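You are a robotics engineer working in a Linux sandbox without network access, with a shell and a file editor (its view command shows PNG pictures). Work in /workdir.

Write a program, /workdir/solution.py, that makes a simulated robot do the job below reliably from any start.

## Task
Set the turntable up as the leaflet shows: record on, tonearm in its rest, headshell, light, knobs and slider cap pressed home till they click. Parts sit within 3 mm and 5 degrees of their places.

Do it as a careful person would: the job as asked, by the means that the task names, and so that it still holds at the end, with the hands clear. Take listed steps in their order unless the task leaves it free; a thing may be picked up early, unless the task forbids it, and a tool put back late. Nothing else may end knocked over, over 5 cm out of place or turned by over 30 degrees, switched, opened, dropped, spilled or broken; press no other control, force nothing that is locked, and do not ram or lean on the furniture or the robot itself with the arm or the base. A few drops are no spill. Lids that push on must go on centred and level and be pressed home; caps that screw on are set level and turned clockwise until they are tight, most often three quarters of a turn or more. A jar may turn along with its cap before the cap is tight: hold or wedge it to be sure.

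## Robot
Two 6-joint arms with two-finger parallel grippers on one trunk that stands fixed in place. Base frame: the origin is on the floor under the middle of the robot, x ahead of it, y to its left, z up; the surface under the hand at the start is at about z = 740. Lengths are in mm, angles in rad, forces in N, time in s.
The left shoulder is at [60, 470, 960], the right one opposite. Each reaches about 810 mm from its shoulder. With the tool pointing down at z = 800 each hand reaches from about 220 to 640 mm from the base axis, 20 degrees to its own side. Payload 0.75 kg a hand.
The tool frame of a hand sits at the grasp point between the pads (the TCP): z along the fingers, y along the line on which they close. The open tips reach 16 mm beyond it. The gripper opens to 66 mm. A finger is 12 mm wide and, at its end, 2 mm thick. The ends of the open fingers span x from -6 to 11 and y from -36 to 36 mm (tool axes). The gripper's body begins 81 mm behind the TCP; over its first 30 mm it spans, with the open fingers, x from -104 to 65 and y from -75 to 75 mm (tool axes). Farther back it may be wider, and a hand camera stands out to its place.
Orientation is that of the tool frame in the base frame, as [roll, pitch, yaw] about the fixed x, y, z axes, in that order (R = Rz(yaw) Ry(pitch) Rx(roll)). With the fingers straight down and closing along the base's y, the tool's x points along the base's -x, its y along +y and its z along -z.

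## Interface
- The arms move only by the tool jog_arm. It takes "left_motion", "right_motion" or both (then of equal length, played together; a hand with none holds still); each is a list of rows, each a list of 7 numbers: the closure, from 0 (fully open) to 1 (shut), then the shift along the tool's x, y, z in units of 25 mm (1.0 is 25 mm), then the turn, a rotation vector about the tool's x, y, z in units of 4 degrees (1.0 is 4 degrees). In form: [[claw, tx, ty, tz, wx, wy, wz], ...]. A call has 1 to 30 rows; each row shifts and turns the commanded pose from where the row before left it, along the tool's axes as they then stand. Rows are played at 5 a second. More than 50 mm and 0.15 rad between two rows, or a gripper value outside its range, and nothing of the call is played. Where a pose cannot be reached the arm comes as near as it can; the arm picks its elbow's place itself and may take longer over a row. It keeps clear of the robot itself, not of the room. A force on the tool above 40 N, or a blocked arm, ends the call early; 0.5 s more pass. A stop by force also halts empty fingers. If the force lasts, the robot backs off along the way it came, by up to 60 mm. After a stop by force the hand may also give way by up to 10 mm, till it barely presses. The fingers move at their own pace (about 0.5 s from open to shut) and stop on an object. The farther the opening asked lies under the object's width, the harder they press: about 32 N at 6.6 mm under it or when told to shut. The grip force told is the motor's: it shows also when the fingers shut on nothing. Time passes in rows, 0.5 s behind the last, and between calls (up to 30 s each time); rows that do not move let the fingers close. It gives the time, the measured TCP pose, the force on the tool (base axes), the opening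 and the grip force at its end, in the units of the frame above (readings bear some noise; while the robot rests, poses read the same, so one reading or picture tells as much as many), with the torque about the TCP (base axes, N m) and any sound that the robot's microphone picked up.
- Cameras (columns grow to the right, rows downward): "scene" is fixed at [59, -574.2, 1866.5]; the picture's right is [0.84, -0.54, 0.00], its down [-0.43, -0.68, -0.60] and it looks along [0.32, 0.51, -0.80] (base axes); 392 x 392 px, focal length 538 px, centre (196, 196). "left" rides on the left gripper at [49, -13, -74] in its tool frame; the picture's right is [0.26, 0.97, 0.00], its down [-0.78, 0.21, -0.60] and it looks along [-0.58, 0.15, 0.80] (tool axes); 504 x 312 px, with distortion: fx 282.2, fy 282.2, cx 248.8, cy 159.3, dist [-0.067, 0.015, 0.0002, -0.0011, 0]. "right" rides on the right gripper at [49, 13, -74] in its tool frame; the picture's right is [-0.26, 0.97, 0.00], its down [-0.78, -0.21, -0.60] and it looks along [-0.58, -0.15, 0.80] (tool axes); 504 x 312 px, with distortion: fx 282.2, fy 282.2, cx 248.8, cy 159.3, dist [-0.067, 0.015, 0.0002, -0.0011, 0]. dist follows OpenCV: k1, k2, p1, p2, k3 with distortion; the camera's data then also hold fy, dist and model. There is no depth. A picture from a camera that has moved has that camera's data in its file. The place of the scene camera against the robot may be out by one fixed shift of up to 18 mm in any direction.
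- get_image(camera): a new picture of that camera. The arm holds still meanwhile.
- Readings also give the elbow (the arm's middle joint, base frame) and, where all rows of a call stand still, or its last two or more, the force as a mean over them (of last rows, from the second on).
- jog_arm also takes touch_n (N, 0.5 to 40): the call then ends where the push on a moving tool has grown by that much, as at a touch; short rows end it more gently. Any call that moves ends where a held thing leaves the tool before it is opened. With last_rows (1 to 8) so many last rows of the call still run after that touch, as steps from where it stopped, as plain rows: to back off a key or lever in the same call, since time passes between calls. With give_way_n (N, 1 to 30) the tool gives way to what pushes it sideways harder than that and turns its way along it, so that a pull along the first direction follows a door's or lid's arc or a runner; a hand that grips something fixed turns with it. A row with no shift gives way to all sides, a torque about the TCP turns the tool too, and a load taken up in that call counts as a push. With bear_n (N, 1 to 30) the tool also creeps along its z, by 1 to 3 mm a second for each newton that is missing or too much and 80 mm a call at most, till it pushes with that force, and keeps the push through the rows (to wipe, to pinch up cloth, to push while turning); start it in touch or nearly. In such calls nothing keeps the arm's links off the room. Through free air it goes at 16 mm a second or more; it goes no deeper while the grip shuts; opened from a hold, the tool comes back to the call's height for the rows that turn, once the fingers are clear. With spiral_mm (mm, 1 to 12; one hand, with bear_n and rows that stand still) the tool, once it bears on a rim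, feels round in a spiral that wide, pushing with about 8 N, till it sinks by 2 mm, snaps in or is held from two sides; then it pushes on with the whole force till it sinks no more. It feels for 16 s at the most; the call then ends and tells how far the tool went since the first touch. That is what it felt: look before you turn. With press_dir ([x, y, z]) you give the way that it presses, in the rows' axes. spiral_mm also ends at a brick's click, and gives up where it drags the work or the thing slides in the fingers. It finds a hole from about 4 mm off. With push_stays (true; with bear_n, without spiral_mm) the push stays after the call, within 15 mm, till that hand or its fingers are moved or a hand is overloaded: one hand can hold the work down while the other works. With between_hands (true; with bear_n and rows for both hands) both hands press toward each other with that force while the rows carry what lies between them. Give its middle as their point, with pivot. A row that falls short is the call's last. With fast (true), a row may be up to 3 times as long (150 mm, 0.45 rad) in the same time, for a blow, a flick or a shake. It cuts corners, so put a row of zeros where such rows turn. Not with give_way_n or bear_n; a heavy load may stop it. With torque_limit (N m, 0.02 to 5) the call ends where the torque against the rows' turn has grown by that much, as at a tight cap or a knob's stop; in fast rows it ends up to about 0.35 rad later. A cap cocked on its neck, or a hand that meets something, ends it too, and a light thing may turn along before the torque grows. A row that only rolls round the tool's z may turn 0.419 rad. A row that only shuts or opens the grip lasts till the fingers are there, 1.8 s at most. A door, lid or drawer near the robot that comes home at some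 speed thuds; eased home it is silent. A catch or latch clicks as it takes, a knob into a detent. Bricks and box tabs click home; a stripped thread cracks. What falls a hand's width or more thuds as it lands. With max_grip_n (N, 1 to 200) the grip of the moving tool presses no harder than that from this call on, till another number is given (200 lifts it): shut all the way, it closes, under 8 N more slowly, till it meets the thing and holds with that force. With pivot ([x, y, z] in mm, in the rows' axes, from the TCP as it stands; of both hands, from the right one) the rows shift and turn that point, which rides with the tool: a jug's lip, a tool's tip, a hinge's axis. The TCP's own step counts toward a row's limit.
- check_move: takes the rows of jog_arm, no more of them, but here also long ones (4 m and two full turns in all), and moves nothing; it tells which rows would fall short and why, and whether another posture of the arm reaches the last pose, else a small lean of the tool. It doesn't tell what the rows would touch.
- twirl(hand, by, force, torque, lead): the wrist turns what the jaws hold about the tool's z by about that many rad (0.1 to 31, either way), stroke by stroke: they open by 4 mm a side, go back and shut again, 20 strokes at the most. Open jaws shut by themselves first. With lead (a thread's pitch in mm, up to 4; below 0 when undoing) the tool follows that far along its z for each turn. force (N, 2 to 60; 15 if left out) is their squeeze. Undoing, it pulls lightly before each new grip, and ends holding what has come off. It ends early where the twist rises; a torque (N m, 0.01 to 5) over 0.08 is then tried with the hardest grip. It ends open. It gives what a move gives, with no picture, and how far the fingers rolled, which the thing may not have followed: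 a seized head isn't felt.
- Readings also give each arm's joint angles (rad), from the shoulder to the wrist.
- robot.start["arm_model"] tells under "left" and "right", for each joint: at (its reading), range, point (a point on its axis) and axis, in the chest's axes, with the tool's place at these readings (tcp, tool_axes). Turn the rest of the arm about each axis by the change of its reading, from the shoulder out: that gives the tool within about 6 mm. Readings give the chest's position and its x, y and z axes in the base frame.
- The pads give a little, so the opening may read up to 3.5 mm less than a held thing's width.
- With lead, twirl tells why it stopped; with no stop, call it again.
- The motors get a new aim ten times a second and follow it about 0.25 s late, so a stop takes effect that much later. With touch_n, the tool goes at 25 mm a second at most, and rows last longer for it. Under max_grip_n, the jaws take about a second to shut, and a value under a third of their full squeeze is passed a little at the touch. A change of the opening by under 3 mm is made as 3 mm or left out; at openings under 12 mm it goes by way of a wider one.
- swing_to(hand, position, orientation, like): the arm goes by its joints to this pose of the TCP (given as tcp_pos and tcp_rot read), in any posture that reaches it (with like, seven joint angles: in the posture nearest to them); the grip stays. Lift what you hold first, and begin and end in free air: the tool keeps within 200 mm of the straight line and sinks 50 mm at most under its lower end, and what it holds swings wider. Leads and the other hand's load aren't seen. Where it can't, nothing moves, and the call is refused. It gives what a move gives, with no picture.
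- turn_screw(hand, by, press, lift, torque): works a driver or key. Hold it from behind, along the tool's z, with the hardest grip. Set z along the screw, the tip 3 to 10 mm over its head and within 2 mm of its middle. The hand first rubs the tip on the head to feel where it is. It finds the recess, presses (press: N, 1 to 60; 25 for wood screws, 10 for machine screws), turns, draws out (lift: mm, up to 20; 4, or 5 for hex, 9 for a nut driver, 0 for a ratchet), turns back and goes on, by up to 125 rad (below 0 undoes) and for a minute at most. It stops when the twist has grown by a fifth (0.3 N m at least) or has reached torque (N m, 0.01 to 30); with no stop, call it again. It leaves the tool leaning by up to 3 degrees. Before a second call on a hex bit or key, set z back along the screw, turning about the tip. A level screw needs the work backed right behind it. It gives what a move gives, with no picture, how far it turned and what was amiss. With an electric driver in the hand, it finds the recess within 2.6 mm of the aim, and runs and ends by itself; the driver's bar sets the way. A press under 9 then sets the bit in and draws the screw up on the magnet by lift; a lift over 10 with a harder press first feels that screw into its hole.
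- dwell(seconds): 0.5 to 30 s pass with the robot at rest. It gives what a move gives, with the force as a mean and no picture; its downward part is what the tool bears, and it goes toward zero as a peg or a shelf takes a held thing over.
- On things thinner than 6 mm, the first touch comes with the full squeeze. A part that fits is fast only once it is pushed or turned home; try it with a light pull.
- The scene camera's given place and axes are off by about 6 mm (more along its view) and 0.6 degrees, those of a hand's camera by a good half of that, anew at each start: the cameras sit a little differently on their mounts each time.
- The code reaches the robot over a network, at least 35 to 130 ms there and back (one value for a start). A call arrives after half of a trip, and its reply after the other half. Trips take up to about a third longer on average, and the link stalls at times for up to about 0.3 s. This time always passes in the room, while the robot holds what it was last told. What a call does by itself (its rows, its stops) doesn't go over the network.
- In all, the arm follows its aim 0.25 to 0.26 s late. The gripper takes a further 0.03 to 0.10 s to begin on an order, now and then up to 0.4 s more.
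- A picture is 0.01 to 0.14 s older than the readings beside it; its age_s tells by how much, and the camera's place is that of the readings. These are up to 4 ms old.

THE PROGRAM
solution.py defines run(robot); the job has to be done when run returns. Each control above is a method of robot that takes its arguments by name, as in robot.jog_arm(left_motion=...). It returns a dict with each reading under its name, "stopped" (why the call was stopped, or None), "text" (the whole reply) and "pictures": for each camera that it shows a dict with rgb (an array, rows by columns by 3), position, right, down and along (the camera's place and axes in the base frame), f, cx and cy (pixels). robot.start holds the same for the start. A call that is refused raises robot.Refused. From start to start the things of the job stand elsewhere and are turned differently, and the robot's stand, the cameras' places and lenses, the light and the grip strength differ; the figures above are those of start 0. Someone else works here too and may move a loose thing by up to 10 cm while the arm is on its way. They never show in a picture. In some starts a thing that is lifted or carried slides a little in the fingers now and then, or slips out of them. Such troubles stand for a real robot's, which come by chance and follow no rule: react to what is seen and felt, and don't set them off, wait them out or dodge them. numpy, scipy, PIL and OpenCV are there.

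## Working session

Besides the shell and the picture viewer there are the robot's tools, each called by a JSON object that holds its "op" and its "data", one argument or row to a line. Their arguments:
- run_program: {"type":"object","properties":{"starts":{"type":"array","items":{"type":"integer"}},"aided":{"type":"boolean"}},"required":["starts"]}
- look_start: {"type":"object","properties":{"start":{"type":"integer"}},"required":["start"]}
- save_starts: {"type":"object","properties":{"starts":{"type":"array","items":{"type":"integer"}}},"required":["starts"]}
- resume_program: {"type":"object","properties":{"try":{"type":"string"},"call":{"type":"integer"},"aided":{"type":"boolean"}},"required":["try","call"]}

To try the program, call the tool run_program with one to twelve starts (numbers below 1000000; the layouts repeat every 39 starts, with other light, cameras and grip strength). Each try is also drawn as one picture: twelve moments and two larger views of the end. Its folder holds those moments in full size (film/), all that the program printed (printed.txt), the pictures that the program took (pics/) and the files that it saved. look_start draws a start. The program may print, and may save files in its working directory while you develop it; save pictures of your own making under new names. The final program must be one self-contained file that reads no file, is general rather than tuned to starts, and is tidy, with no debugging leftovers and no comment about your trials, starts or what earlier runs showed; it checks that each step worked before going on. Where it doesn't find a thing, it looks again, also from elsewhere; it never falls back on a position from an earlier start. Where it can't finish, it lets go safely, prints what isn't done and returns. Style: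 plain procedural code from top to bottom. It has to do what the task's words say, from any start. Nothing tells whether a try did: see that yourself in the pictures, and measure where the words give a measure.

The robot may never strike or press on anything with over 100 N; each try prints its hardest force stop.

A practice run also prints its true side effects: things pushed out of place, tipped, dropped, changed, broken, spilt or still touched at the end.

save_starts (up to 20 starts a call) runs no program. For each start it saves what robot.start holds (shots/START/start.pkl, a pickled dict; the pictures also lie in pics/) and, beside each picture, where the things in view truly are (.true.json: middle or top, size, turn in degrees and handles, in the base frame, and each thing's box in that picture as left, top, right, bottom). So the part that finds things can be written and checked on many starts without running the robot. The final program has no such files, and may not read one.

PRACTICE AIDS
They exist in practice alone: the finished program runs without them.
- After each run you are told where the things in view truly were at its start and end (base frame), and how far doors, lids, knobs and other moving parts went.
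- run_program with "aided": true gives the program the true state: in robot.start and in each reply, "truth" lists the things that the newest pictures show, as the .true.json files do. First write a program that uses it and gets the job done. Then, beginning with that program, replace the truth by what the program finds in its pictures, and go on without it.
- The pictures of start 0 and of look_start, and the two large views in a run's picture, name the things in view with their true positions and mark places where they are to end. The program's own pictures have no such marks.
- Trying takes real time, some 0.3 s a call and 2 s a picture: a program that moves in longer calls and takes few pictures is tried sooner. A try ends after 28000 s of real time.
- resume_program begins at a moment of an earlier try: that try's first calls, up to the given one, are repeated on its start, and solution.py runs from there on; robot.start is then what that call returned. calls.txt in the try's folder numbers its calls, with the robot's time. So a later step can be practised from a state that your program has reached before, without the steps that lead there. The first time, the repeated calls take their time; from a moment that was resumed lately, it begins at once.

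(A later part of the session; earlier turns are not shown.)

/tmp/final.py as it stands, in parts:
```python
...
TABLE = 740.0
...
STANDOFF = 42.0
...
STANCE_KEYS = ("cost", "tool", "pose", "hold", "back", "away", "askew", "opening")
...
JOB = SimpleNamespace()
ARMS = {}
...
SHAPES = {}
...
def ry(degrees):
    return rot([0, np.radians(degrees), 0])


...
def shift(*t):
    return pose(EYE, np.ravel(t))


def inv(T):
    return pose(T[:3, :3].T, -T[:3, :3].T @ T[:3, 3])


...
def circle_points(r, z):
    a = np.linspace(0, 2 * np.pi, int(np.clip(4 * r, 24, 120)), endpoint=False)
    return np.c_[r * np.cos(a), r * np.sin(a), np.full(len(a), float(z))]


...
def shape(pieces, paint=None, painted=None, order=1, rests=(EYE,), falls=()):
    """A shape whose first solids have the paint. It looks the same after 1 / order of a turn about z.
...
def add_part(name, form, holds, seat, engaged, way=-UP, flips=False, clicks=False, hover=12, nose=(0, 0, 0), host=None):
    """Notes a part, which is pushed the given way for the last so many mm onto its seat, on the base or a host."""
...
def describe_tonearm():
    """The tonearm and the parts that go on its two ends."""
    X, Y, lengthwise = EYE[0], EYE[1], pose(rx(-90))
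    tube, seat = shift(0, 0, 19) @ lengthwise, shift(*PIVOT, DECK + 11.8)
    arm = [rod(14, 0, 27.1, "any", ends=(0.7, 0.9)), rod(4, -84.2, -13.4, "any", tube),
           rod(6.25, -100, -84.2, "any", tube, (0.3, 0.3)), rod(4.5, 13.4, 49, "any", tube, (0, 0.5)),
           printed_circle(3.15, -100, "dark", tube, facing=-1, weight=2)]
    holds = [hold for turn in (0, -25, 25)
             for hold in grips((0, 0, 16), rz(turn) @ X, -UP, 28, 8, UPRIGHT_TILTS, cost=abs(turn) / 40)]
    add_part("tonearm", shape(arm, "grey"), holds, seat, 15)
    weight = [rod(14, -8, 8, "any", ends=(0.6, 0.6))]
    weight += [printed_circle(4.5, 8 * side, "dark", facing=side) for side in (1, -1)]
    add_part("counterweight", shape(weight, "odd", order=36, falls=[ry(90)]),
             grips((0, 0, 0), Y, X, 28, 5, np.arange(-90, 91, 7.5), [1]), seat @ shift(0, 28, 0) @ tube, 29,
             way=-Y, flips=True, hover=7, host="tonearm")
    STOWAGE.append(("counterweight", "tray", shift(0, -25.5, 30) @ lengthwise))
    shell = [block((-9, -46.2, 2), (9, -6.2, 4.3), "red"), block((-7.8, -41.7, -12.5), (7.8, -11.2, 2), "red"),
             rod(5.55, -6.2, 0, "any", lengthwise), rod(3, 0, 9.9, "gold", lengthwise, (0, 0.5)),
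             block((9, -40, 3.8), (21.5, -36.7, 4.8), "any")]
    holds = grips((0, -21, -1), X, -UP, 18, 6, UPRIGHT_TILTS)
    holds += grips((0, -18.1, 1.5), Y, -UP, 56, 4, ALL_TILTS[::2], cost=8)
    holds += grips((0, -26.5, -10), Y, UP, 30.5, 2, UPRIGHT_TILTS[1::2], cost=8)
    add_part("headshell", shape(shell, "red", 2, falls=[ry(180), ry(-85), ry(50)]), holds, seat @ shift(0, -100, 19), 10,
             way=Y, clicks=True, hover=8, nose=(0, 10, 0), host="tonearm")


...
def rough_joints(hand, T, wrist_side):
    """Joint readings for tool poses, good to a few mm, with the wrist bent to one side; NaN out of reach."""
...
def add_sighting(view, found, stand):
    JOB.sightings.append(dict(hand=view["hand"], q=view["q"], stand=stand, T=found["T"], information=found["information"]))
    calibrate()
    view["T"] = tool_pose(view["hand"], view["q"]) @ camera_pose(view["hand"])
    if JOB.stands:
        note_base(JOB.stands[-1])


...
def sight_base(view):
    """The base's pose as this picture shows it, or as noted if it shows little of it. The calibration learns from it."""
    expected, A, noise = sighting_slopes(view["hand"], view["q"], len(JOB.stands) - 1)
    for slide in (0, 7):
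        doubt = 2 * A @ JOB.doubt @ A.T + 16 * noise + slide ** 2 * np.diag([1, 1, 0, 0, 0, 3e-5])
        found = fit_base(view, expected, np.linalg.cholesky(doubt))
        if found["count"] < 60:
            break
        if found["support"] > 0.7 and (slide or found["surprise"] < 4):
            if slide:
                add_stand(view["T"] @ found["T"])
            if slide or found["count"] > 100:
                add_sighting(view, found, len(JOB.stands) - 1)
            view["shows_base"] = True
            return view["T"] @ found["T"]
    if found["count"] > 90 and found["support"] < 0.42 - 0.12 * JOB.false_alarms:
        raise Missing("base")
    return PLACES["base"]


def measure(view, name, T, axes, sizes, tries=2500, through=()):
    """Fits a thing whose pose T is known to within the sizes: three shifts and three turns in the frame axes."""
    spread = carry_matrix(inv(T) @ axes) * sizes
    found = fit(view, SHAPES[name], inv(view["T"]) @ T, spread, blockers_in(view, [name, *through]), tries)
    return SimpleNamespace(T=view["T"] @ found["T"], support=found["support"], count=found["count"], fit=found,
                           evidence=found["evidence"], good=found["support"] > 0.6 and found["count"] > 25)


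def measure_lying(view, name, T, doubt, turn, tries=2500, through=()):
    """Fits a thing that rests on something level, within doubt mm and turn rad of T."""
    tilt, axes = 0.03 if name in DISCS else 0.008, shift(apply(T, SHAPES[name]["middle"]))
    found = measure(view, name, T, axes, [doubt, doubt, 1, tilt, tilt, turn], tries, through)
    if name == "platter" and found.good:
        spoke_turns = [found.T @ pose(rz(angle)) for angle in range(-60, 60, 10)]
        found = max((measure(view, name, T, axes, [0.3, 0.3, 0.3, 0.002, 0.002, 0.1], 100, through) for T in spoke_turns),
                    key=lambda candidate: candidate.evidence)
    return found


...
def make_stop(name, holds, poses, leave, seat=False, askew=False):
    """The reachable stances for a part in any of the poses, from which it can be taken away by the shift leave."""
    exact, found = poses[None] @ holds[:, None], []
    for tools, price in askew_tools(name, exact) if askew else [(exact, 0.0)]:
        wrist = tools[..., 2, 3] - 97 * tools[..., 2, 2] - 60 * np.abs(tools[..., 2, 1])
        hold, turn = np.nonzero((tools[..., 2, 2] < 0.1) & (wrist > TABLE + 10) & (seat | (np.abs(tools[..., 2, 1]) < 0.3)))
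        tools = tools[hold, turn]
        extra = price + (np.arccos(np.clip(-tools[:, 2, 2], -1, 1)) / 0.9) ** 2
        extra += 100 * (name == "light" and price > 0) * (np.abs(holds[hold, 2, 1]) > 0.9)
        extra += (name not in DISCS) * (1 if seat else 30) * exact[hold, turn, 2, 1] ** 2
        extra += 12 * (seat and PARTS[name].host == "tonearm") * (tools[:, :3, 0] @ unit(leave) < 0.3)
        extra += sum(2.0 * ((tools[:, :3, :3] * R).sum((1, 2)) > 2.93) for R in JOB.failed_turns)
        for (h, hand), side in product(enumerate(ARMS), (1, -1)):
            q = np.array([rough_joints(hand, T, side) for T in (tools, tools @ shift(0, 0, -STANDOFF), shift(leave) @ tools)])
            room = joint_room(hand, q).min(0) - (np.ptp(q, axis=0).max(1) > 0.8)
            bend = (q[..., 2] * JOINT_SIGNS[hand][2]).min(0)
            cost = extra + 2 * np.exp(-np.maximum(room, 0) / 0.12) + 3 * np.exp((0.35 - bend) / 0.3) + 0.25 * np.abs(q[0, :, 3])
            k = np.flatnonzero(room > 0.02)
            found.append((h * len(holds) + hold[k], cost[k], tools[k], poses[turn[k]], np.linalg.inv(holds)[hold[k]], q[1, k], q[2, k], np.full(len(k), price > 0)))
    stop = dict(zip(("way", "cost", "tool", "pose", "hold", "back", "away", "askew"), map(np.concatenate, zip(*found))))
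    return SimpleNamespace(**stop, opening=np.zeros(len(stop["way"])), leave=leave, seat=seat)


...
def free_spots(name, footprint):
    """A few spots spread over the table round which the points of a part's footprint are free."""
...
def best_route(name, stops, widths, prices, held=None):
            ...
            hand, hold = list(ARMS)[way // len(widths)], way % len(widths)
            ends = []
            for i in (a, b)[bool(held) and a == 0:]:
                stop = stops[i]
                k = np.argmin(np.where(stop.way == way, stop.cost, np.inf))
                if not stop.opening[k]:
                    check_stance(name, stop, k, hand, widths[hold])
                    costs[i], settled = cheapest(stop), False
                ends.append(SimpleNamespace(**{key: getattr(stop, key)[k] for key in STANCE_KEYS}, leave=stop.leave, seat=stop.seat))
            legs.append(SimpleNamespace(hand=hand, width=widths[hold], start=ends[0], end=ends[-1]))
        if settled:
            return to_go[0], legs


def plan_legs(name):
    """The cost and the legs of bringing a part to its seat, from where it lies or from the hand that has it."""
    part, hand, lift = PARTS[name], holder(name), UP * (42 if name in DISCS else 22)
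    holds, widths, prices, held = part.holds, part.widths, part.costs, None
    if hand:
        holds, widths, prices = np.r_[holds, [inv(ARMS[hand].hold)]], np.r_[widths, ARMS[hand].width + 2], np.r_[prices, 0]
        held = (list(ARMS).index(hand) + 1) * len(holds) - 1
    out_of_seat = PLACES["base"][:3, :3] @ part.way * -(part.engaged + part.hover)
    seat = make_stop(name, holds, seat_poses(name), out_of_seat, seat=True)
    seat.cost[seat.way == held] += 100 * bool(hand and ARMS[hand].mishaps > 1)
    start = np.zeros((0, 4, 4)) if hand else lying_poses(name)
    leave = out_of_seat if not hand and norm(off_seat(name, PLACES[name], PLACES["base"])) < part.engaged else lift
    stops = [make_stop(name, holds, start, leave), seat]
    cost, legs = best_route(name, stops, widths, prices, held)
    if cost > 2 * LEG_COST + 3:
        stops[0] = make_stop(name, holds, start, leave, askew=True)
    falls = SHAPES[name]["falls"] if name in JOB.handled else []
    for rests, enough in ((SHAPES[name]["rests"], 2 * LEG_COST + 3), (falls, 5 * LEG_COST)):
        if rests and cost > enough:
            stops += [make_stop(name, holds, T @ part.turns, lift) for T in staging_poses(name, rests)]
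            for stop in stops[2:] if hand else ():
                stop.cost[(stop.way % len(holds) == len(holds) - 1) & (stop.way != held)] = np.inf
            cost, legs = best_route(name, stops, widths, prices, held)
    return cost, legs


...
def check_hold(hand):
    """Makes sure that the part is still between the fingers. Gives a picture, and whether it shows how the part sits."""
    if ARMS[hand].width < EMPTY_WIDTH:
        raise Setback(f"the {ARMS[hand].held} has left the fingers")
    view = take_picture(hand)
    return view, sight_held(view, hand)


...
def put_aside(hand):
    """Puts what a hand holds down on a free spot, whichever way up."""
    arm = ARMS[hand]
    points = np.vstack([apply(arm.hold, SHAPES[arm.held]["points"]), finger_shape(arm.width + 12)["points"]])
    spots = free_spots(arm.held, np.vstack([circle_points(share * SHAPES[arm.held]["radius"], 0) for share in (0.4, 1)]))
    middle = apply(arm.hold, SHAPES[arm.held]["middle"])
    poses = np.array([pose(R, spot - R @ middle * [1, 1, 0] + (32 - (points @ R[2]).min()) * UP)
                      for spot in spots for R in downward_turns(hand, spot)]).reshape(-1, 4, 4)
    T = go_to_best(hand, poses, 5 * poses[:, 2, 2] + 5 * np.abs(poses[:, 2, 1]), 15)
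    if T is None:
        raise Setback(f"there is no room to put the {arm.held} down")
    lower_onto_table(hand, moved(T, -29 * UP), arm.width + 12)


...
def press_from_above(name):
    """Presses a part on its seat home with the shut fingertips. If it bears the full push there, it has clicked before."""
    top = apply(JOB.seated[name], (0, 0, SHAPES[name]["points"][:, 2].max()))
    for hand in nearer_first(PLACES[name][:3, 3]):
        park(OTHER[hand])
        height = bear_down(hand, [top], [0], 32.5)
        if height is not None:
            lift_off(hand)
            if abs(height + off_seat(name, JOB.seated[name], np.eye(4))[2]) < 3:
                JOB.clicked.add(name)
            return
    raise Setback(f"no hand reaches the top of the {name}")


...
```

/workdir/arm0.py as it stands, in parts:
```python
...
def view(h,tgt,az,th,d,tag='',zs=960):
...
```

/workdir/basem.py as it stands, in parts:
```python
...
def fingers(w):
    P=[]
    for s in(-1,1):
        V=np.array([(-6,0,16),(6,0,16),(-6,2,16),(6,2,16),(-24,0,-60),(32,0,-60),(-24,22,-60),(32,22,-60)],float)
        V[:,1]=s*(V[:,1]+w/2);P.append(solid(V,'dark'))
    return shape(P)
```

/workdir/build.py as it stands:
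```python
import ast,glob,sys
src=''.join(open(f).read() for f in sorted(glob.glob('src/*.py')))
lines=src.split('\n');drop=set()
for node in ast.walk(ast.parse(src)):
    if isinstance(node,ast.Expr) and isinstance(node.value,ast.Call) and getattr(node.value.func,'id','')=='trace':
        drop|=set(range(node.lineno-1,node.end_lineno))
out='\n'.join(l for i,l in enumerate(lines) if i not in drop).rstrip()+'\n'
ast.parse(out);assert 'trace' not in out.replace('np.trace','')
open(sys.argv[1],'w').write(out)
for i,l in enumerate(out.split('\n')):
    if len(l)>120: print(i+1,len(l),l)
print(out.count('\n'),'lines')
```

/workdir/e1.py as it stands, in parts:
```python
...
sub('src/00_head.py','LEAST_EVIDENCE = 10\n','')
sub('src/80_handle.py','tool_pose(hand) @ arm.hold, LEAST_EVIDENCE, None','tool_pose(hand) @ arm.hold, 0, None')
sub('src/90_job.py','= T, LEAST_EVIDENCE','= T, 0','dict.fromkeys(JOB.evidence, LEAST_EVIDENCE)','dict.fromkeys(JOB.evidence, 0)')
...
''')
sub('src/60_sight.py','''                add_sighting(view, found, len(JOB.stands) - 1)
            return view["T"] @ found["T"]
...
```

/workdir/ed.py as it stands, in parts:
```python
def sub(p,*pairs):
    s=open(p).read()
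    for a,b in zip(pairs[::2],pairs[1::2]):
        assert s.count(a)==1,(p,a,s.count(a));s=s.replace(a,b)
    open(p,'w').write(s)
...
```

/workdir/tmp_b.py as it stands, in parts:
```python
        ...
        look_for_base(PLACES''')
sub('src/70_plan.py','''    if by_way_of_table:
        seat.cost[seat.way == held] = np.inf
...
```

```bash
cd /workdir && python - <<'E'
from ed import *
sub('src/27_parts.py','''    add_part("headshell", shape(shell, "red", 2, falls=[ry(180), ry(-85), ry(50)]), holds, seat @ shift(0, -100, 19), 10,
             way=Y, clicks=True, hover=8, nose=(0, 10, 0), host="tonearm")''','''    add_part("headshell", shape(shell, "red", 2, falls=[ry(180), ry(-85), ry(50)]), holds, seat @ shift(0, -100, 19),
             10, way=Y, clicks=True, hover=8, nose=(0, 10, 0), host="tonearm")''')
sub('src/60_sight.py','''    JOB.sightings.append(dict(hand=view["hand"], q=view["q"], stand=stand, T=found["T"], information=found["information"]))
''','''    JOB.sightings.append(dict(hand=view["hand"], q=view["q"], stand=stand, T=found["T"],
                              information=found["information"]))
''','''    """The base's pose as this picture shows it, or as noted if it shows little of it. The calibration learns from it."""''',
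'''    """The base's pose as a picture shows it, or as noted if it shows little of it. The calibration learns from it."""''',
'''        found = max((measure(view, name, T, axes, [0.3, 0.3, 0.3, 0.002, 0.002, 0.1], 100, through) for T in spoke_turns),
                    key=lambda candidate: candidate.evidence)
''','''        fits = [measure(view, name, T, axes, [0.3, 0.3, 0.3, 0.002, 0.002, 0.1], 100, through) for T in spoke_turns]
        found = max(fits, key=lambda candidate: candidate.evidence)
''')
sub('src/70_plan.py','''        hold, turn = np.nonzero((tools[..., 2, 2] < 0.1) & (wrist > TABLE + 10) & (seat | (np.abs(tools[..., 2, 1]) < 0.3)))
''','''        level_jaws = np.abs(tools[..., 2, 1]) < 0.3
        hold, turn = np.nonzero((tools[..., 2, 2] < 0.1) & (wrist > TABLE + 10) & (seat | level_jaws))
''','''        for (h, hand), side in product(enumerate(ARMS), (1, -1)):
            q = np.array([rough_joints(hand, T, side) for T in (tools, tools @ shift(0, 0, -STANDOFF), shift(leave) @ tools)])
''','''        passes = (tools, tools @ shift(0, 0, -STANDOFF), shift(leave) @ tools)
        for (h, hand), side in product(enumerate(ARMS), (1, -1)):
            q = np.array([rough_joints(hand, T, side) for T in passes])
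''','''            cost = extra + 2 * np.exp(-np.maximum(room, 0) / 0.12) + 3 * np.exp((0.35 - bend) / 0.3) + 0.25 * np.abs(q[0, :, 3])
''','''            cost = extra + 2 * np.exp(-np.maximum(room, 0) / 0.12) + 3 * np.exp((0.35 - bend) / 0.3)
            cost += 0.25 * np.abs(q[0, :, 3])
''','''            found.append((h * len(holds) + hold[k], cost[k], tools[k], poses[turn[k]], np.linalg.inv(holds)[hold[k]], q[1, k], q[2, k], np.full(len(k), price > 0)))
''','''            found.append((h * len(holds) + hold[k], cost[k], tools[k], poses[turn[k]], np.linalg.inv(holds)[hold[k]],
                          q[1, k], q[2, k], np.full(len(k), price > 0)))
''','''                ends.append(SimpleNamespace(**{key: getattr(stop, key)[k] for key in STANCE_KEYS}, leave=stop.leave, seat=stop.seat))
''','''                stance = {key: getattr(stop, key)[k] for key in STANCE_KEYS}
                ends.append(SimpleNamespace(**stance, leave=stop.leave, seat=stop.seat))
''','''        holds, widths, prices = np.r_[holds, [inv(ARMS[hand].hold)]], np.r_[widths, ARMS[hand].width + 2], np.r_[prices, 0]
''','''        holds = np.r_[holds, [inv(ARMS[hand].hold)]]
        widths, prices = np.r_[widths, ARMS[hand].width + 2], np.r_[prices, 0]
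''','''    stop = dict(zip(("way", "cost", "tool", "pose", "hold", "back", "away", "askew"), map(np.concatenate, zip(*found))))
''','''    stop = dict(zip(("way", *STANCE_KEYS[:-1]), map(np.concatenate, zip(*found))))
''')
sub('src/80_handle.py','''    """Makes sure that the part is still between the fingers. Gives a picture, and whether it shows how the part sits."""''',
'''    """Makes sure that the part is still between the fingers. Gives a picture, and whether that shows how it sits."""''',
'''    spots = free_spots(arm.held, np.vstack([circle_points(share * SHAPES[arm.held]["radius"], 0) for share in (0.4, 1)]))
''','''    radius = SHAPES[arm.held]["radius"]
    spots = free_spots(arm.held, np.vstack([circle_points(0.4 * radius, 0), circle_points(radius, 0)]))
''','''    """Presses a part on its seat home with the shut fingertips. If it bears the full push there, it has clicked before."""''',
'''    """Presses a part on its seat with the shut fingertips, till it clicks or bears the full push at its home height."""''')
E
python build.py /tmp/final.py; cat src/20_shapes.py src/25_base.py
```

```text
2378 lines
# ---------------------------------------------------------------- shapes
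# A shape is a list of convex solids and printed lines. Each is cut into short edges that carry
# the normals of the faces beside them, a point on their inner side and the colour found there.

def cut_edges(a, b, na, nb, inner, colour, weight, printed):
    count = np.ceil(norm(b - a) / np.clip(norm(b - a) / 40, 1.5, 6)).astype(int)
    i = np.repeat(np.arange(len(a)), count)
    along = ((np.arange(len(i)) - np.repeat(np.cumsum(count) - count, count) + 0.5) / count[i])[:, None]
    return dict(mid=a[i] + along * (b - a)[i], run=((b - a) / count[:, None])[i], na=na[i], nb=nb[i],
                inner=np.broadcast_to(inner, a.shape)[i], colour=np.full(len(i), COLOURS.index(colour)),
                weight=np.full(len(i), float(weight)), printed=np.full(len(i), printed))


def solid(points, colour, weight=1.0, T=np.eye(4), rounded=False):
    """The hull of points given in frame T. Its bounds are a box there, or a cylinder about z if rounded."""
    low, high = np.min(points, 0), np.max(points, 0)
    bounds = inv(T @ shift((low + high) / 2)), (high - low) / 2, rounded * (high - low)[:2].min() / 2
    points = apply(T, points)
    hull = ConvexHull(points)
    face, corner = np.nonzero(hull.neighbors > np.arange(len(hull.simplices))[:, None])
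    na, nb = hull.equations[face, :3], hull.equations[hull.neighbors[face, corner], :3]
    bent = (na * nb).sum(1) < 0.99999
    a, b = (points[hull.simplices[face, (corner + k) % 3]][bent] for k in (1, 2))
    middle = points.mean(0)
    return dict(edges=cut_edges(a, b, na[bent], nb[bent], middle, colour, weight, False), points=points,
                planes=np.unique(hull.equations.round(5), axis=0), middle=middle,
                radius=norm(points - middle).max(), bounds=bounds, colour=colour)


def circle_points(r, z):
    a = np.linspace(0, 2 * np.pi, int(np.clip(4 * r, 24, 120)), endpoint=False)
    return np.c_[r * np.cos(a), r * np.sin(a), np.full(len(a), float(z))]


def turned(profile, colour, T=np.eye(4), weight=1.0):
    """A solid of revolution about z, from (radius, height) pairs."""
    widest = max(r for r, _ in profile)
    ring = circle_points(widest, 0) / widest
    return solid(np.vstack([ring * r + [0, 0, z] for r, z in profile]), colour, weight, T, rounded=True)


def rod(r, z0, z1, colour, T=np.eye(4), ends=(0, 0), weight=1.0):
    """A cylinder about z, with chamfers of the given sizes at its two ends."""
    profile = {(r - ends[0], z0), (r, z0 + ends[0]), (r, z1 - ends[1]), (r - ends[1], z1)}
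    return turned(sorted(profile), colour, T, weight)


def block(low, high, colour, fillet=0.0, weight=1.0, T=np.eye(4)):
    low, high = np.array(low, float), np.array(high, float)
    signs = np.array(list(product((-1, 1), repeat=3)))
    ball = unit([v for v in product(range(3), repeat=3) if max(v) == 2]) if fillet else np.zeros((1, 3))
    points = (low + high) / 2 + signs[:, None] * ((high - low) / 2 - fillet + fillet * ball)
    return solid(points.reshape(-1, 3), colour, weight, T)


def printed_lines(a, b, inner, facing, colour, weight=1.0):
    a, b = np.array(a, float), np.array(b, float)
    facing = np.broadcast_to(np.array(facing, float), a.shape)
    return dict(edges=cut_edges(a, b, facing, facing, inner, colour, weight, True))


def printed_circle(r, z, colour, T=np.eye(4), hole=False, facing=1, weight=1.0):
    """A circle on a face across z; the colour lies inside it, or outside if it is a hole."""
    ring = circle_points(r, z)
    inner = apply(T, ring * [1.5, 1.5, 1] if hole else ring * [0.5, 0.5, 1])
    return printed_lines(apply(T, ring), apply(T, np.roll(ring, 1, 0)), inner, facing * T[:3, 2], colour, weight)


def printed_box(half_x, half_y, z, colour, T=np.eye(4), facing=1, weight=1.0):
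    corners = apply(T, [(half_x, half_y, z), (-half_x, half_y, z), (-half_x, -half_y, z), (half_x, -half_y, z)])
    return printed_lines(corners, np.roll(corners, 1, 0), corners.mean(0), facing * T[:3, 2], colour, weight)


def shape(pieces, paint=None, painted=None, order=1, rests=(EYE,), falls=()):
    """A shape whose first solids have the paint. It looks the same after 1 / order of a turn about z.
    It is laid out or set down in one of its rests. The falls are further poses in which it may meet the table."""
    edges = {key: np.concatenate([p["edges"][key] for p in pieces]) for key in pieces[0]["edges"]}
    edges["piece"] = np.concatenate([np.full(len(p["edges"]["mid"]), i) for i, p in enumerate(pieces)])
    solids = [p for p in pieces if "planes" in p]
    points = np.vstack([s["points"] for s in solids])
    middle = (points.min(0) + points.max(0)) / 2
    rests, falls = ([pose(R, [0, 0, -(points @ R[2]).min()]) for R in turns] for turns in (rests, falls))
    return dict(edges=edges, solids=solids, points=points, middle=middle, radius=norm(points - middle).max(),
                order=order, paint=paint, painted=np.vstack([s["points"] for s in solids[:painted]]),
                rests=rests, falls=falls)


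def end_for_end(form):
    """The half turn about a shape's middle that swaps its top and its foot."""
    return shift(form["middle"]) @ pose(rx(180)) @ shift(-form["middle"])


def only_edges(piece, wanted):
    """The piece, of which only the edges at the wanted places are looked for."""
    piece["edges"]["weight"] *= wanted(*piece["edges"]["mid"].T)
    return piece


def distance_to(s, X):
    """The signed distance of points from the bounds of a solid."""
    T, half, corner = s["bounds"]
    d = np.abs(apply(T, X)) - half
    flat = d[:, :2] + corner
    across = norm(np.maximum(flat, 0)) + np.minimum(flat.max(1), 0) - corner
    return np.hypot(np.maximum(across, 0), np.maximum(d[:, 2], 0)) + np.minimum(np.maximum(across, d[:, 2]), 0)


def hidden(X, eye, solids, margin):
    """Which points are cut off from the eye by the solids, grown by the margin."""
    out = np.zeros(len(X), bool)
    ray = X - eye
    square = (ray * ray).sum(1)
    for s in solids:
        to = s["middle"] - eye
        near = norm(np.clip(ray @ to / square, 0, 1)[:, None] * ray - to) < s["radius"] + 2 * max(margin, 0)
        near = np.flatnonzero(near & ~out)
        if len(near):
            slope = ray[near] @ s["planes"][:, :3].T
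            height = s["planes"][:, :3] @ eye + s["planes"][:, 3] - margin
            t = -height / np.where(np.abs(slope) < 1e-9, 1e-9, slope)
            enter = np.where(slope <= -1e-9, t, 0).max(1)
            leave = np.where(slope > -1e-9, t, 1).min(1)
            out[near] = np.maximum(enter, 0) < np.minimum(leave, 1)
    return out


# ---------------------------------------------------------------- the hand and the turntable's base

def finger_shape(width):
    """The two fingers in the tool's frame. Only the edges that stand against the background are looked for."""
    pieces = []
    for side in (-1, 1):
        def across(points):
            return (np.array(points) + [0, width / 2, 0]) * [1, side, 1]

        def on_outline(x, y, z):
            return (z > 15.9) | (z > -30) & ((x > 0) == (side * y - width / 2 > 0.85 + 0.27 * (16 - z)))

        corners = [*product((-2.1, 7.9), (0, 1.7), [16]), *product((-24, 20), (6.1, 28.7), [-45])]
        pieces.append(only_edges(solid(across(corners), "dark"), on_outline))
        ring = circle_points(10, 0)[:, [0, 2, 1]]
        boss = [ring + (x, y, z) for x, z in ((17, -50), (19, -66)) for y in (8.5, 28)]
        pieces.append(solid(across(np.vstack(boss + [[(-24, 6, -45), (-24, 29, -45)]])), "dark", 0))
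    return shape(pieces)


def hand_shape():
    """The gripper's body, its camera and the wrist, in the tool's frame."""
    boxes = [((-32, -81, -118), (32, 81, -62)), ((-116, -35, -141), (-16, 35, -83)), ((20, -35, -112), (71, 35, -68))]
    return shape([block(low, high, "dark") for low, high in boxes] + [rod(38, -260, -92, "dark")])


def hand_spheres(hand, width):
    """Spheres (x, y, z, radius) that cover the hand, with a margin that grows away from the fingertips."""
    spheres = []
    for z, side in product((16, 12, 8, 3, -3, -10, -18, -27, -36, -45), (-1, 1)):
        back = (16 - z) / 61
        for x, y in product((-2.1 - 20 * back, 2.9 - 5 * back, 7.9 + 10 * back), (8 * back, 1.7 + 25 * back)):
            spheres.append((x, side * (width / 2 + y), z, 0.3 + 4 * back))
    spheres += [(x, side * (width / 2 + 17), z, 17) for x, z, side in product((-12, 14), (-56, -74), (-1, 1))]
    spheres += [(x, y, -97, 21) for x, y in product((-8, 8), range(-60, 61, 20))]
    spheres += [(x, y, -112, 29) for x, y in product((-45, -66, -87), (-6, 6))]
    spheres += [(*ARMS[hand].camera[:2, 3], -90, 22), (28, 0, -102, 22)]
    spheres += [(0, 0, z, 38) for z in (-130, -165, -200)]
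    return np.array(spheres, float)


def base_shape():
    body = block((-160, -110, 0), (160, 110, DECK), "dark", fillet=6.3, weight=0.5)
    pieces = [only_edges(body, lambda x, y, z: z > 12)]
    for colour, spot in KNOB_SPOTS.items():
        T = shift(*spot, DECK)
        pieces += [printed_circle(15.5, 0, colour, T), printed_circle(11.9, 0, colour, T, hole=True),
                   rod(2.95, 2, 14.5, "any", T, (0, 0.6), 0.5)]
    T = shift(*PIVOT, DECK)
    pieces += [rod(17, 0, 11.8, "dark", T, (0, 0.7), 0.5), rod(3.95, 11.8, 26.7, "any", T, (0, 0.8), 0.5)]
    T = shift(*SOCKET, DECK)
    pieces += [rod(8.95, 0, 12.2, "any", T, (0, 0.5)), printed_circle(3.3, 12.2, "light", T, hole=True, weight=0.5)]
    T = shift(*POST, DECK)
    pieces += [printed_circle(12, 1.9, "light", T), rod(4.9, 1.9, 17.8, "gold", T, (0, 0.8))]
    T = shift(*REST, DECK)
    pieces += [block((-7.8, -3.9, 0), (7.8, 3.9, 26.6), "dark", weight=0.5, T=T)]
    pieces += [block((x, -3.9, 26.6), (x + 3.2, 3.9, 33.6), "dark", weight=0.5, T=T) for x in (-7.8, 4.6)]
    T = shift(*TAB, DECK)
    pieces += [block((-3.9, -0.95, 0), (3.9, 0.95, 11.7), "any", weight=0.5, T=T),
               printed_box(20, 2, 0, "dark", T, weight=0.5)]
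    return shape(pieces)


def bystander_shapes():
    """The things that stay where they are."""
    rack = [block((-70, -55, 0), (70, 55, 8), "wood")]
    rack += [block((-70, y - 3, 8), (70, y + 3, 40), "wood") for y in (-35, -23, 23, 35)]
    tray = [block((-30, -55, 0), (30, 55, 16), "wood"), printed_circle(3.5, 16, "dark", shift(0, 30, 0))]
    tray += [block((x, -37, 16), (x + 5.7, -15, 19.5), "any", weight=0.5) for x in (-15.7, 10)]
    leaflet = [block((-210, 0, 0), (210, 3, 302), "light", T=shift(0, -98, 3) @ pose(rx(-29))),
               block((-190, 20, 0), (190, 96, 190), "any", weight=0)]
    unseen = [block((150, -600, 0), (900, 600, 190), "any"), block((590, -400, 0), (900, 400, 270), "any")]
    return {"unseen": shape(unseen), "rack": shape(rack), "tray": shape(tray, "wood", 1), "leaflet": shape(leaflet)}
```

```bash
cd /workdir && cat src/30_fit.py src/40_kin.py
```

```text
# ---------------------------------------------------------------- fitting shapes to pictures

def project(view, X):
    z = np.maximum(X[..., 2], 1e-3)
    x, y = X[..., 0] / z, X[..., 1] / z
    k1, k2, p1, p2, _ = view["dist"]
    r2 = np.minimum(x * x + y * y, 4)
    s = 1 + r2 * (k1 + r2 * k2)
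    return np.stack([view["f"] * (x * s + 2 * p1 * x * y + p2 * (r2 + 2 * x * x)) + view["cx"],
                     view["fy"] * (y * s + p1 * (r2 + 2 * y * y) + 2 * p2 * x * y) + view["cy"]], -1)


def rays(view, pixels):
    K = np.array([[view["f"], 0, view["cx"]], [0, view["fy"], view["cy"]], [0, 0, 1]])
    xy = cv2.undistortPoints(np.asarray(pixels, float).reshape(-1, 1, 2), K, view["dist"]).reshape(-1, 2)
    return np.c_[xy, np.ones(len(xy))]


def in_picture(view, pixels, border=2):
    h, w = view["rgb"].shape[:2]
    return ((pixels >= border) & (pixels <= [w - 1 - border, h - 1 - border])).all(-1)


def pick_pixels(image, pixels, way=cv2.INTER_LINEAR):
    maps = pixels.astype(np.float32).reshape(-1, pixels.shape[-2], 2)
    out = cv2.remap(image, maps, None, way, borderMode=cv2.BORDER_REPLICATE)
    return out.reshape(pixels.shape[:-1] + image.shape[2:])


def outline(view, form, T, blockers=(), most=700):
    """Samples of the visible outline of a shape whose pose in the camera's frame is T."""
    e = form["edges"]
    eye = inv(T)[:3, 3]
    sight = eye - e["mid"]
    a, b = (e["na"] * sight).sum(1), (e["nb"] * sight).sum(1)
    i = np.flatnonzero(np.where(e["printed"], a > 0.12 * norm(sight), a * b < 0) & (e["weight"] > 0))
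    Y = apply(T, e["mid"][i])
    at = project(view, Y)
    keep = (Y[:, 2] > 15) & in_picture(view, at, 3)
    i, Y, at = i[keep], Y[keep], at[keep]
    run = project(view, Y + e["run"][i] @ T[:3, :3].T) - at
    length = norm(run)
    gap = max(2.0, length.sum() / most)
    keep = np.diff(np.floor(np.cumsum(length) / gap), prepend=0) > 0
    keep[keep] = ~hidden(e["mid"][i[keep]], eye, form["solids"], -0.25)
    for other, T_other, margin in blockers:
        back = inv(T_other)
        keep[keep] = ~hidden(apply(back, Y[keep]), back[:3, 3], other["solids"], margin)
    i, Y, at, run = i[keep], Y[keep], at[keep], run[keep]
    normal = unit(run[:, ::-1] * [1, -1])
    inward = project(view, Y + 0.2 * unit(e["inner"][i] - e["mid"][i]) @ T[:3, :3].T) - at
    normal *= np.where((inward * normal).sum(1) > 0, -1, 1)[:, None]
    return dict(X=e["mid"][i], at=at, normal=normal, colour=e["colour"][i], piece=e["piece"][i],
                weight=e["weight"][i])


def tint(rgb):
    """Redness, yellowness and the logarithm of brightness."""
    r, g, b = np.moveaxis(np.maximum(rgb, 0), -1, 0)
    level = (r + g + b) / 3 + 25
    return np.stack([(r - g) / level, ((r + g) / 2 - b) / level, np.log(level - 15)], -1)


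def edge_score(change, level, tint_change, colour):
    """How much a change of colour, from inside to outside, looks like the edge of that colour."""
    size = norm(change)
    hint = TINTS[colour]
    gate = np.clip(hint[..., 3] - 6 * (tint_change * hint[..., :3]).sum(-1), 0.03, 1)
    return gate * size / (size + 0.2 * level + 10)


def edge_candidates(view, line, reach):
    """Offsets and scores of the edges that lie across each sample of an outline."""
    s = np.arange(-reach - 1.5, reach + 1.51, 0.5)
    along = line["normal"][:, None, ::-1] * [1, -1]
    at = line["at"][:, None] + s[:, None] * line["normal"][:, None]
    profile = sum(pick_pixels(view["image"], at + k * along, cv2.INTER_CUBIC) for k in (-1, 0, 1)) / 3
    change = (profile[:, 3:-1] + profile[:, 4:] - profile[:, 1:-3] - profile[:, :-4]) * 0.6
    tints = tint(profile)
    score = edge_score(change, norm(profile[:, 2:-2]), tints[:, 4:] - tints[:, :-4], line["colour"][:, None])
    size = norm(change)
    before, here, after = size[:, :-2], size[:, 1:-1], size[:, 2:]
    peak = (here >= before) & (here > after)
    offset = s[3:-3] + 0.25 * (before - after) / np.minimum(before - 2 * here + after, -1e-6) * peak
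    return offset, score[:, 1:-1] * peak


def pixel_motion(view, T, X):
    """How the pictures of points move with a small step of their shape."""
    at = project(view, apply(T, X))
    ways = [np.broadcast_to(a, X.shape) for a in EYE] + [np.cross(a, X) for a in EYE]
    return np.stack([(project(view, apply(T, X + 1e-3 * way)) - at) * 1e3 for way in ways], -1)


def search(view, form, T, spread, blockers=(), tries=2500, keep=1):
    """The best poses near T, drawn at random with the given spread and narrowed down."""
    line = outline(view, form, T, blockers, most=160)
    if len(line["X"]) < 12:
        return [T]
    if "slopes" not in view:
        soft = cv2.GaussianBlur(view["image"], (0, 0), 1.1)
        both = np.dstack([soft, tint(soft)])
        view["slopes"] = 3 * np.gradient(both, axis=1), 3 * np.gradient(both, axis=0), norm(soft)
    dx, dy, level = view["slopes"]
    motion = pixel_motion(view, T, line["X"]) @ spread
    nx, ny = line["normal"].T[:, None, :, None].astype(np.float32)

    def rate(z):
        at = np.rint(line["at"] + np.einsum("nij,kj->kni", motion, z)).astype(int)
        seen = in_picture(view, at)
        u, v = np.moveaxis(at * seen[..., None], -1, 0)
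        change = dx[v, u] * nx + dy[v, u] * ny
        score = edge_score(change[..., :3], level[v, u], change[..., 3:], line["colour"])
        return np.where(seen, score, 0.1) @ line["weight"] / line["weight"].sum() - 0.004 * (z * z).sum(1)

    rng = np.random.default_rng(0)
    z = rng.normal(size=(tries, spread.shape[1]))
    score = np.concatenate([rate(part) for part in np.array_split(z, tries // 400 + 1)])
    best = np.argsort(-score)[:12]
    z, score = z[best], score[best]
    for size in (0.4, 0.25, 0.15, 0.1, 0.05):
        trial = z[:, None] + size * rng.normal(size=(len(z), 30, z.shape[1]))
        trial[:, 0] = z
        rating = rate(trial.reshape(-1, z.shape[1])).reshape(len(z), -1)
        z, score = trial[np.arange(len(z)), rating.argmax(1)], rating.max(1)
    found = []
    for k in np.argsort(-score):
        if all(norm(motion @ (z[k] - other)).mean() > 3 for other in found):
            found.append(z[k])
    return [T @ step_pose(spread @ x) for x in found[:keep]]


def refine(view, form, T, prior, spread, blockers=(), widths=(2.5, 1.2, 0.7)):
    """Draws the shape's outline onto the picture's edges. Steps from the prior pose are spread @ z."""
    z = np.linalg.lstsq(spread, step_of(inv(prior) @ T), rcond=None)[0]
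    result = dict(T=T, support=0.0, count=0, evidence=0.0, information=np.zeros((6, 6)))
    for width in widths:
        T = prior @ step_pose(spread @ z)
        line = outline(view, form, T, blockers)
        if len(line["X"]) < 10:
            return dict(result, support=0.0, evidence=0.0)
        offset, score = edge_candidates(view, line, np.ceil(2.5 * width))
        J = np.einsum("ni,nij->nj", line["normal"], pixel_motion(view, T, line["X"]))
        A, z0, rows = J @ spread, z, np.arange(len(J))
        for w in (width, width, 0.8 * width, 0.7 * width, 0.7 * width):
            miss = offset - (A @ (z - z0))[:, None]
            likely = score ** 2 * np.exp(-0.5 * (miss / w) ** 2)
            best = likely.argmax(1)
            weight = line["weight"] * likely[rows, best] / (likely[rows, best] + 0.06) / (EDGE_NOISE * max(w, 0.6)) ** 2
            z = z + np.linalg.solve((A.T * weight) @ A + np.eye(len(z)), (A.T * weight) @ miss[rows, best] - z)
        hit = (score * (np.abs(offset - (A @ (z - z0))[:, None]) < 1.0)).max(1)
        good = np.clip((hit - 0.1) / 0.2, 0, 1)
        result = dict(T=prior @ step_pose(spread @ z), support=good @ line["weight"] / line["weight"].sum(),
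                      count=len(J), evidence=(good - 0.4) @ line["weight"], information=(J.T * weight) @ J,
                      line=line, good=good, miss=miss[rows, best], surprise=norm(z))
    return result


def fit(view, form, T, spread, blockers=(), tries=2500, keep=2):
    """The pose of a shape in the camera's frame, from a guess T that is known to within the spread."""
    starts = search(view, form, T, spread, blockers, tries, keep)
    return max((refine(view, form, start, T, spread, blockers) for start in starts), key=lambda r: r["evidence"])


# ---------------------------------------------------------------- the arms' geometry

def link_frames(hand, q, true=True):
    """The frames of the six links and of the tool: as they truly stand, or as the motors read."""
    q = np.asarray(q, float) * JOINT_SIGNS[hand]
    errors = ARMS[hand].error_poses if true else [np.eye(4)] * 7
    T, frames = shift(SHOULDERS[hand]) @ errors[0], []
    for j, (offset, (a, b)) in enumerate(LINKS):
        joint = np.tile(shift(offset), q.shape[:-1] + (1, 1))
        joint[..., a, a] = joint[..., b, b] = np.cos(q[..., j])
        joint[..., b, a], joint[..., a, b] = np.sin(q[..., j]), -np.sin(q[..., j])
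        T = T @ joint @ errors[j + 1]
        frames.append(T)
    return np.stack(frames + [T @ shift(0, 0, HAND_LENGTH)], -3)


def tool_pose(hand, q=None, true=True):
    return link_frames(hand, ARMS[hand].q if q is None else q, true)[..., 6, :, :]


def joint_axes(hand, frames):
    axes = np.stack([frames[..., j, :3, axis] for j, axis in enumerate(JOINT_AXES)], -2)
    return axes * JOINT_SIGNS[hand][:, None]


def jacobian(hand, q, point=(0, 0, 0)):
    """How a point of the tool moves and turns with each joint, in the robot's axes."""
    frames = link_frames(hand, q)
    axes = joint_axes(hand, frames)
    lever = (frames[..., 6:, :3, :] @ np.r_[point, 1]) - frames[..., :6, :3, 3]
    return np.swapaxes(np.concatenate([np.cross(axes, lever), axes], -1), -1, -2)


def gap_between(A, B, point=(0, 0, 0)):
    """The shift of a point and the turn that lead from pose A to pose B, in the outer axes."""
    return np.r_[apply(B, point) - apply(A, point), step_of(B @ inv(A))[3:]]


def rough_joints(hand, T, wrist_side):
    """Joint readings for tool poses, good to a few mm, with the wrist bent to one side; NaN out of reach."""
    arm = ARMS[hand]
    T = inv(shift(SHOULDERS[hand]) @ arm.error_poses[0]) @ T
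    x, y, z = np.moveaxis(T[..., :3, 3] - HAND_LENGTH * T[..., :3, 2], -1, 0)
    upper, fore = norm(LINKS[2][0]), norm(LINKS[3][0])
    cosine = (x * x + y * y + z * z - upper ** 2 - fore ** 2) / (2 * upper * fore)
    bend = np.where(np.abs(cosine) < np.cos(LEAST_BEND), np.arccos(np.clip(cosine, -1, 1)), np.nan)
    waist = np.arctan2(y, x)
    lean = np.arctan2(np.hypot(x, y), z) - np.arctan2(fore * np.sin(bend), upper + fore * np.cos(bend))
    c, s = np.cos(lean + bend), np.sin(lean + bend)
    forearm_axes = np.array([[np.cos(waist) * c, np.sin(waist) * c, -s], [-np.sin(waist), np.cos(waist), 0 * s],
                             [np.cos(waist) * s, np.sin(waist) * s, c]])
    M = np.einsum("ij...,...jk->ik...", forearm_axes, T[..., :3, :3])
    q = np.stack([waist, lean - ELBOW_CROOK, bend + ELBOW_CROOK,
                  np.arctan2(wrist_side * M[1, 2], wrist_side * M[0, 2]),
                  wrist_side * np.arccos(np.clip(M[2, 2], -1, 1)),
                  np.arctan2(wrist_side * M[2, 1], -wrist_side * M[2, 0])], -1)
    return (q - arm.errors[range(1, 7), 3 + JOINT_AXES]) * JOINT_SIGNS[hand]


def exact_joints(hand, T, q):
    """The joint readings near q at which the tool stands at T."""
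    scale = np.repeat([1, 200], 3)
    for _ in range(4):
        J = jacobian(hand, q) * scale[:, None]
        step = np.linalg.solve(J.T @ J + np.eye(6), J.T @ (gap_between(tool_pose(hand, q), T) * scale))
        q = q + step * min(1, 0.3 / (np.abs(step).max() + 1e-9))
    return q


def joint_room(hand, q):
    """How far the joints are from their limits and the wrist from standing straight."""
    low, high = ARMS[hand].limits.T
    room = np.minimum(np.minimum(q - low, high - q).min(-1), np.abs(q[..., 4]) - 0.15)
    return np.nan_to_num(room, nan=-1)


def sag(hand, q):
    """How far the joints give under the arm's own weight."""
    frames = link_frames(hand, q)
    axes, torque = joint_axes(hand, frames), 0
    for link, mass, middle in MASSES:
        lever = frames[..., link, None, :3, :] @ np.r_[middle, 1] - frames[..., :6, :3, 3]
        torque = torque - 9.81e-3 * mass * np.cross(axes, lever)[..., 2] * (np.arange(6) <= link)
    return torque * SAG


def camera_pose(hand):
    """Where the camera truly sits in the tool's frame."""
    return ARMS[hand].camera @ ARMS[hand].error_poses[7]


def sighting_slopes(hand, q, stand):
    """How the seen pose of a stand of the base (or of the fingers, for None) changes with the unknowns."""
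    frames = link_frames(hand, q)
    eye = frames[6] @ camera_pose(hand)
    thing = frames[6] if stand is None else JOB.stands[stand]
    arm_slopes = np.zeros((6, 2, 8, 6))
    for k, frame in enumerate([shift(SHOULDERS[hand]), *frames[:6], eye]):
        if stand is not None or k == 7:
            arm_slopes[:, list(ARMS).index(hand), k] = -carry_matrix(inv(thing) @ frame)
    stand_slopes = np.zeros((6, len(JOB.stands), 3))
    if stand is not None:
        stand_slopes[:, stand] = np.eye(6)[:, [0, 1, 5]]
    noise = carry_matrix(inv(thing) @ frames[6]) * np.repeat([0.15, 0.0005], 3)
    return inv(eye) @ thing, np.c_[arm_slopes.reshape(6, -1), stand_slopes.reshape(6, -1)], noise @ noise.T


def calibrate():
    """Fits the errors of the arms' mounts, links and cameras to all sightings of the fingers and of the base."""
    weights = 1 / np.r_[np.tile(ERROR_SPREADS.ravel(), 2), np.tile([30, 30, 0.15], len(JOB.stands))] ** 2
    for turn in range(4):
        errors = np.ravel([arm.errors for arm in ARMS.values()])
        H, pull = np.diag(weights), -weights * np.r_[errors, np.zeros(3 * len(JOB.stands))]
        for s in JOB.sightings:
            expected, A, noise = sighting_slopes(s["hand"], s["q"], s["stand"])
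            miss = step_of(inv(s["T"]) @ expected)
            W = np.linalg.inv(np.linalg.inv(s["information"] + 1e-6 * np.eye(6)) + noise)
            s["misfit"] = miss @ W @ miss
            W = W / (1 + s["misfit"] / 30) if turn > 1 else W
            H, pull = H + A.T @ W @ A, pull - A.T @ W @ miss
        step = np.linalg.solve(H, pull)
        for arm, change in zip(ARMS.values(), step[:len(errors)].reshape(2, 8, 6)):
            arm.errors = arm.errors + change
            arm.error_poses = [step_pose(e) for e in arm.errors]
        JOB.stands = [T @ step_pose([dx, dy, 0, 0, 0, yaw])
                      for T, (dx, dy, yaw) in zip(JOB.stands, step[len(errors):].reshape(-1, 3))]
    JOB.doubt = np.linalg.inv(H)
```

```bash
cd /workdir && rm -rf src_bak45 && cp -r src src_bak45 && python build.py solution.py && python -c "import solution" && cat fin.sh
```

```text
2378 lines
#!/bin/bash
# worst true offsets at the end
for d in runs/$(printf %03d $1)_start*; do echo -n "$d: "; sed -n '/^END/,$p' $d/log.txt | python -c "
import sys,re
o=[]
for l in sys.stdin:
    m=re.match(r'\s*TRUE (.*?) \[(.*)\] tilt (\S+) yaw (\S+)',l)
    if m:
        v=[float(x) for x in m[2].split()];d=sum(x*x for x in v)**.5;y=float(m[4])
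        if d>1.8 or m[1] in('cap','tonearm','headshell') and abs((y+90)%180-90)>2.5: o.append('%s %s yaw %s'%(m[1],v,m[4]))
print(o)"; done
```

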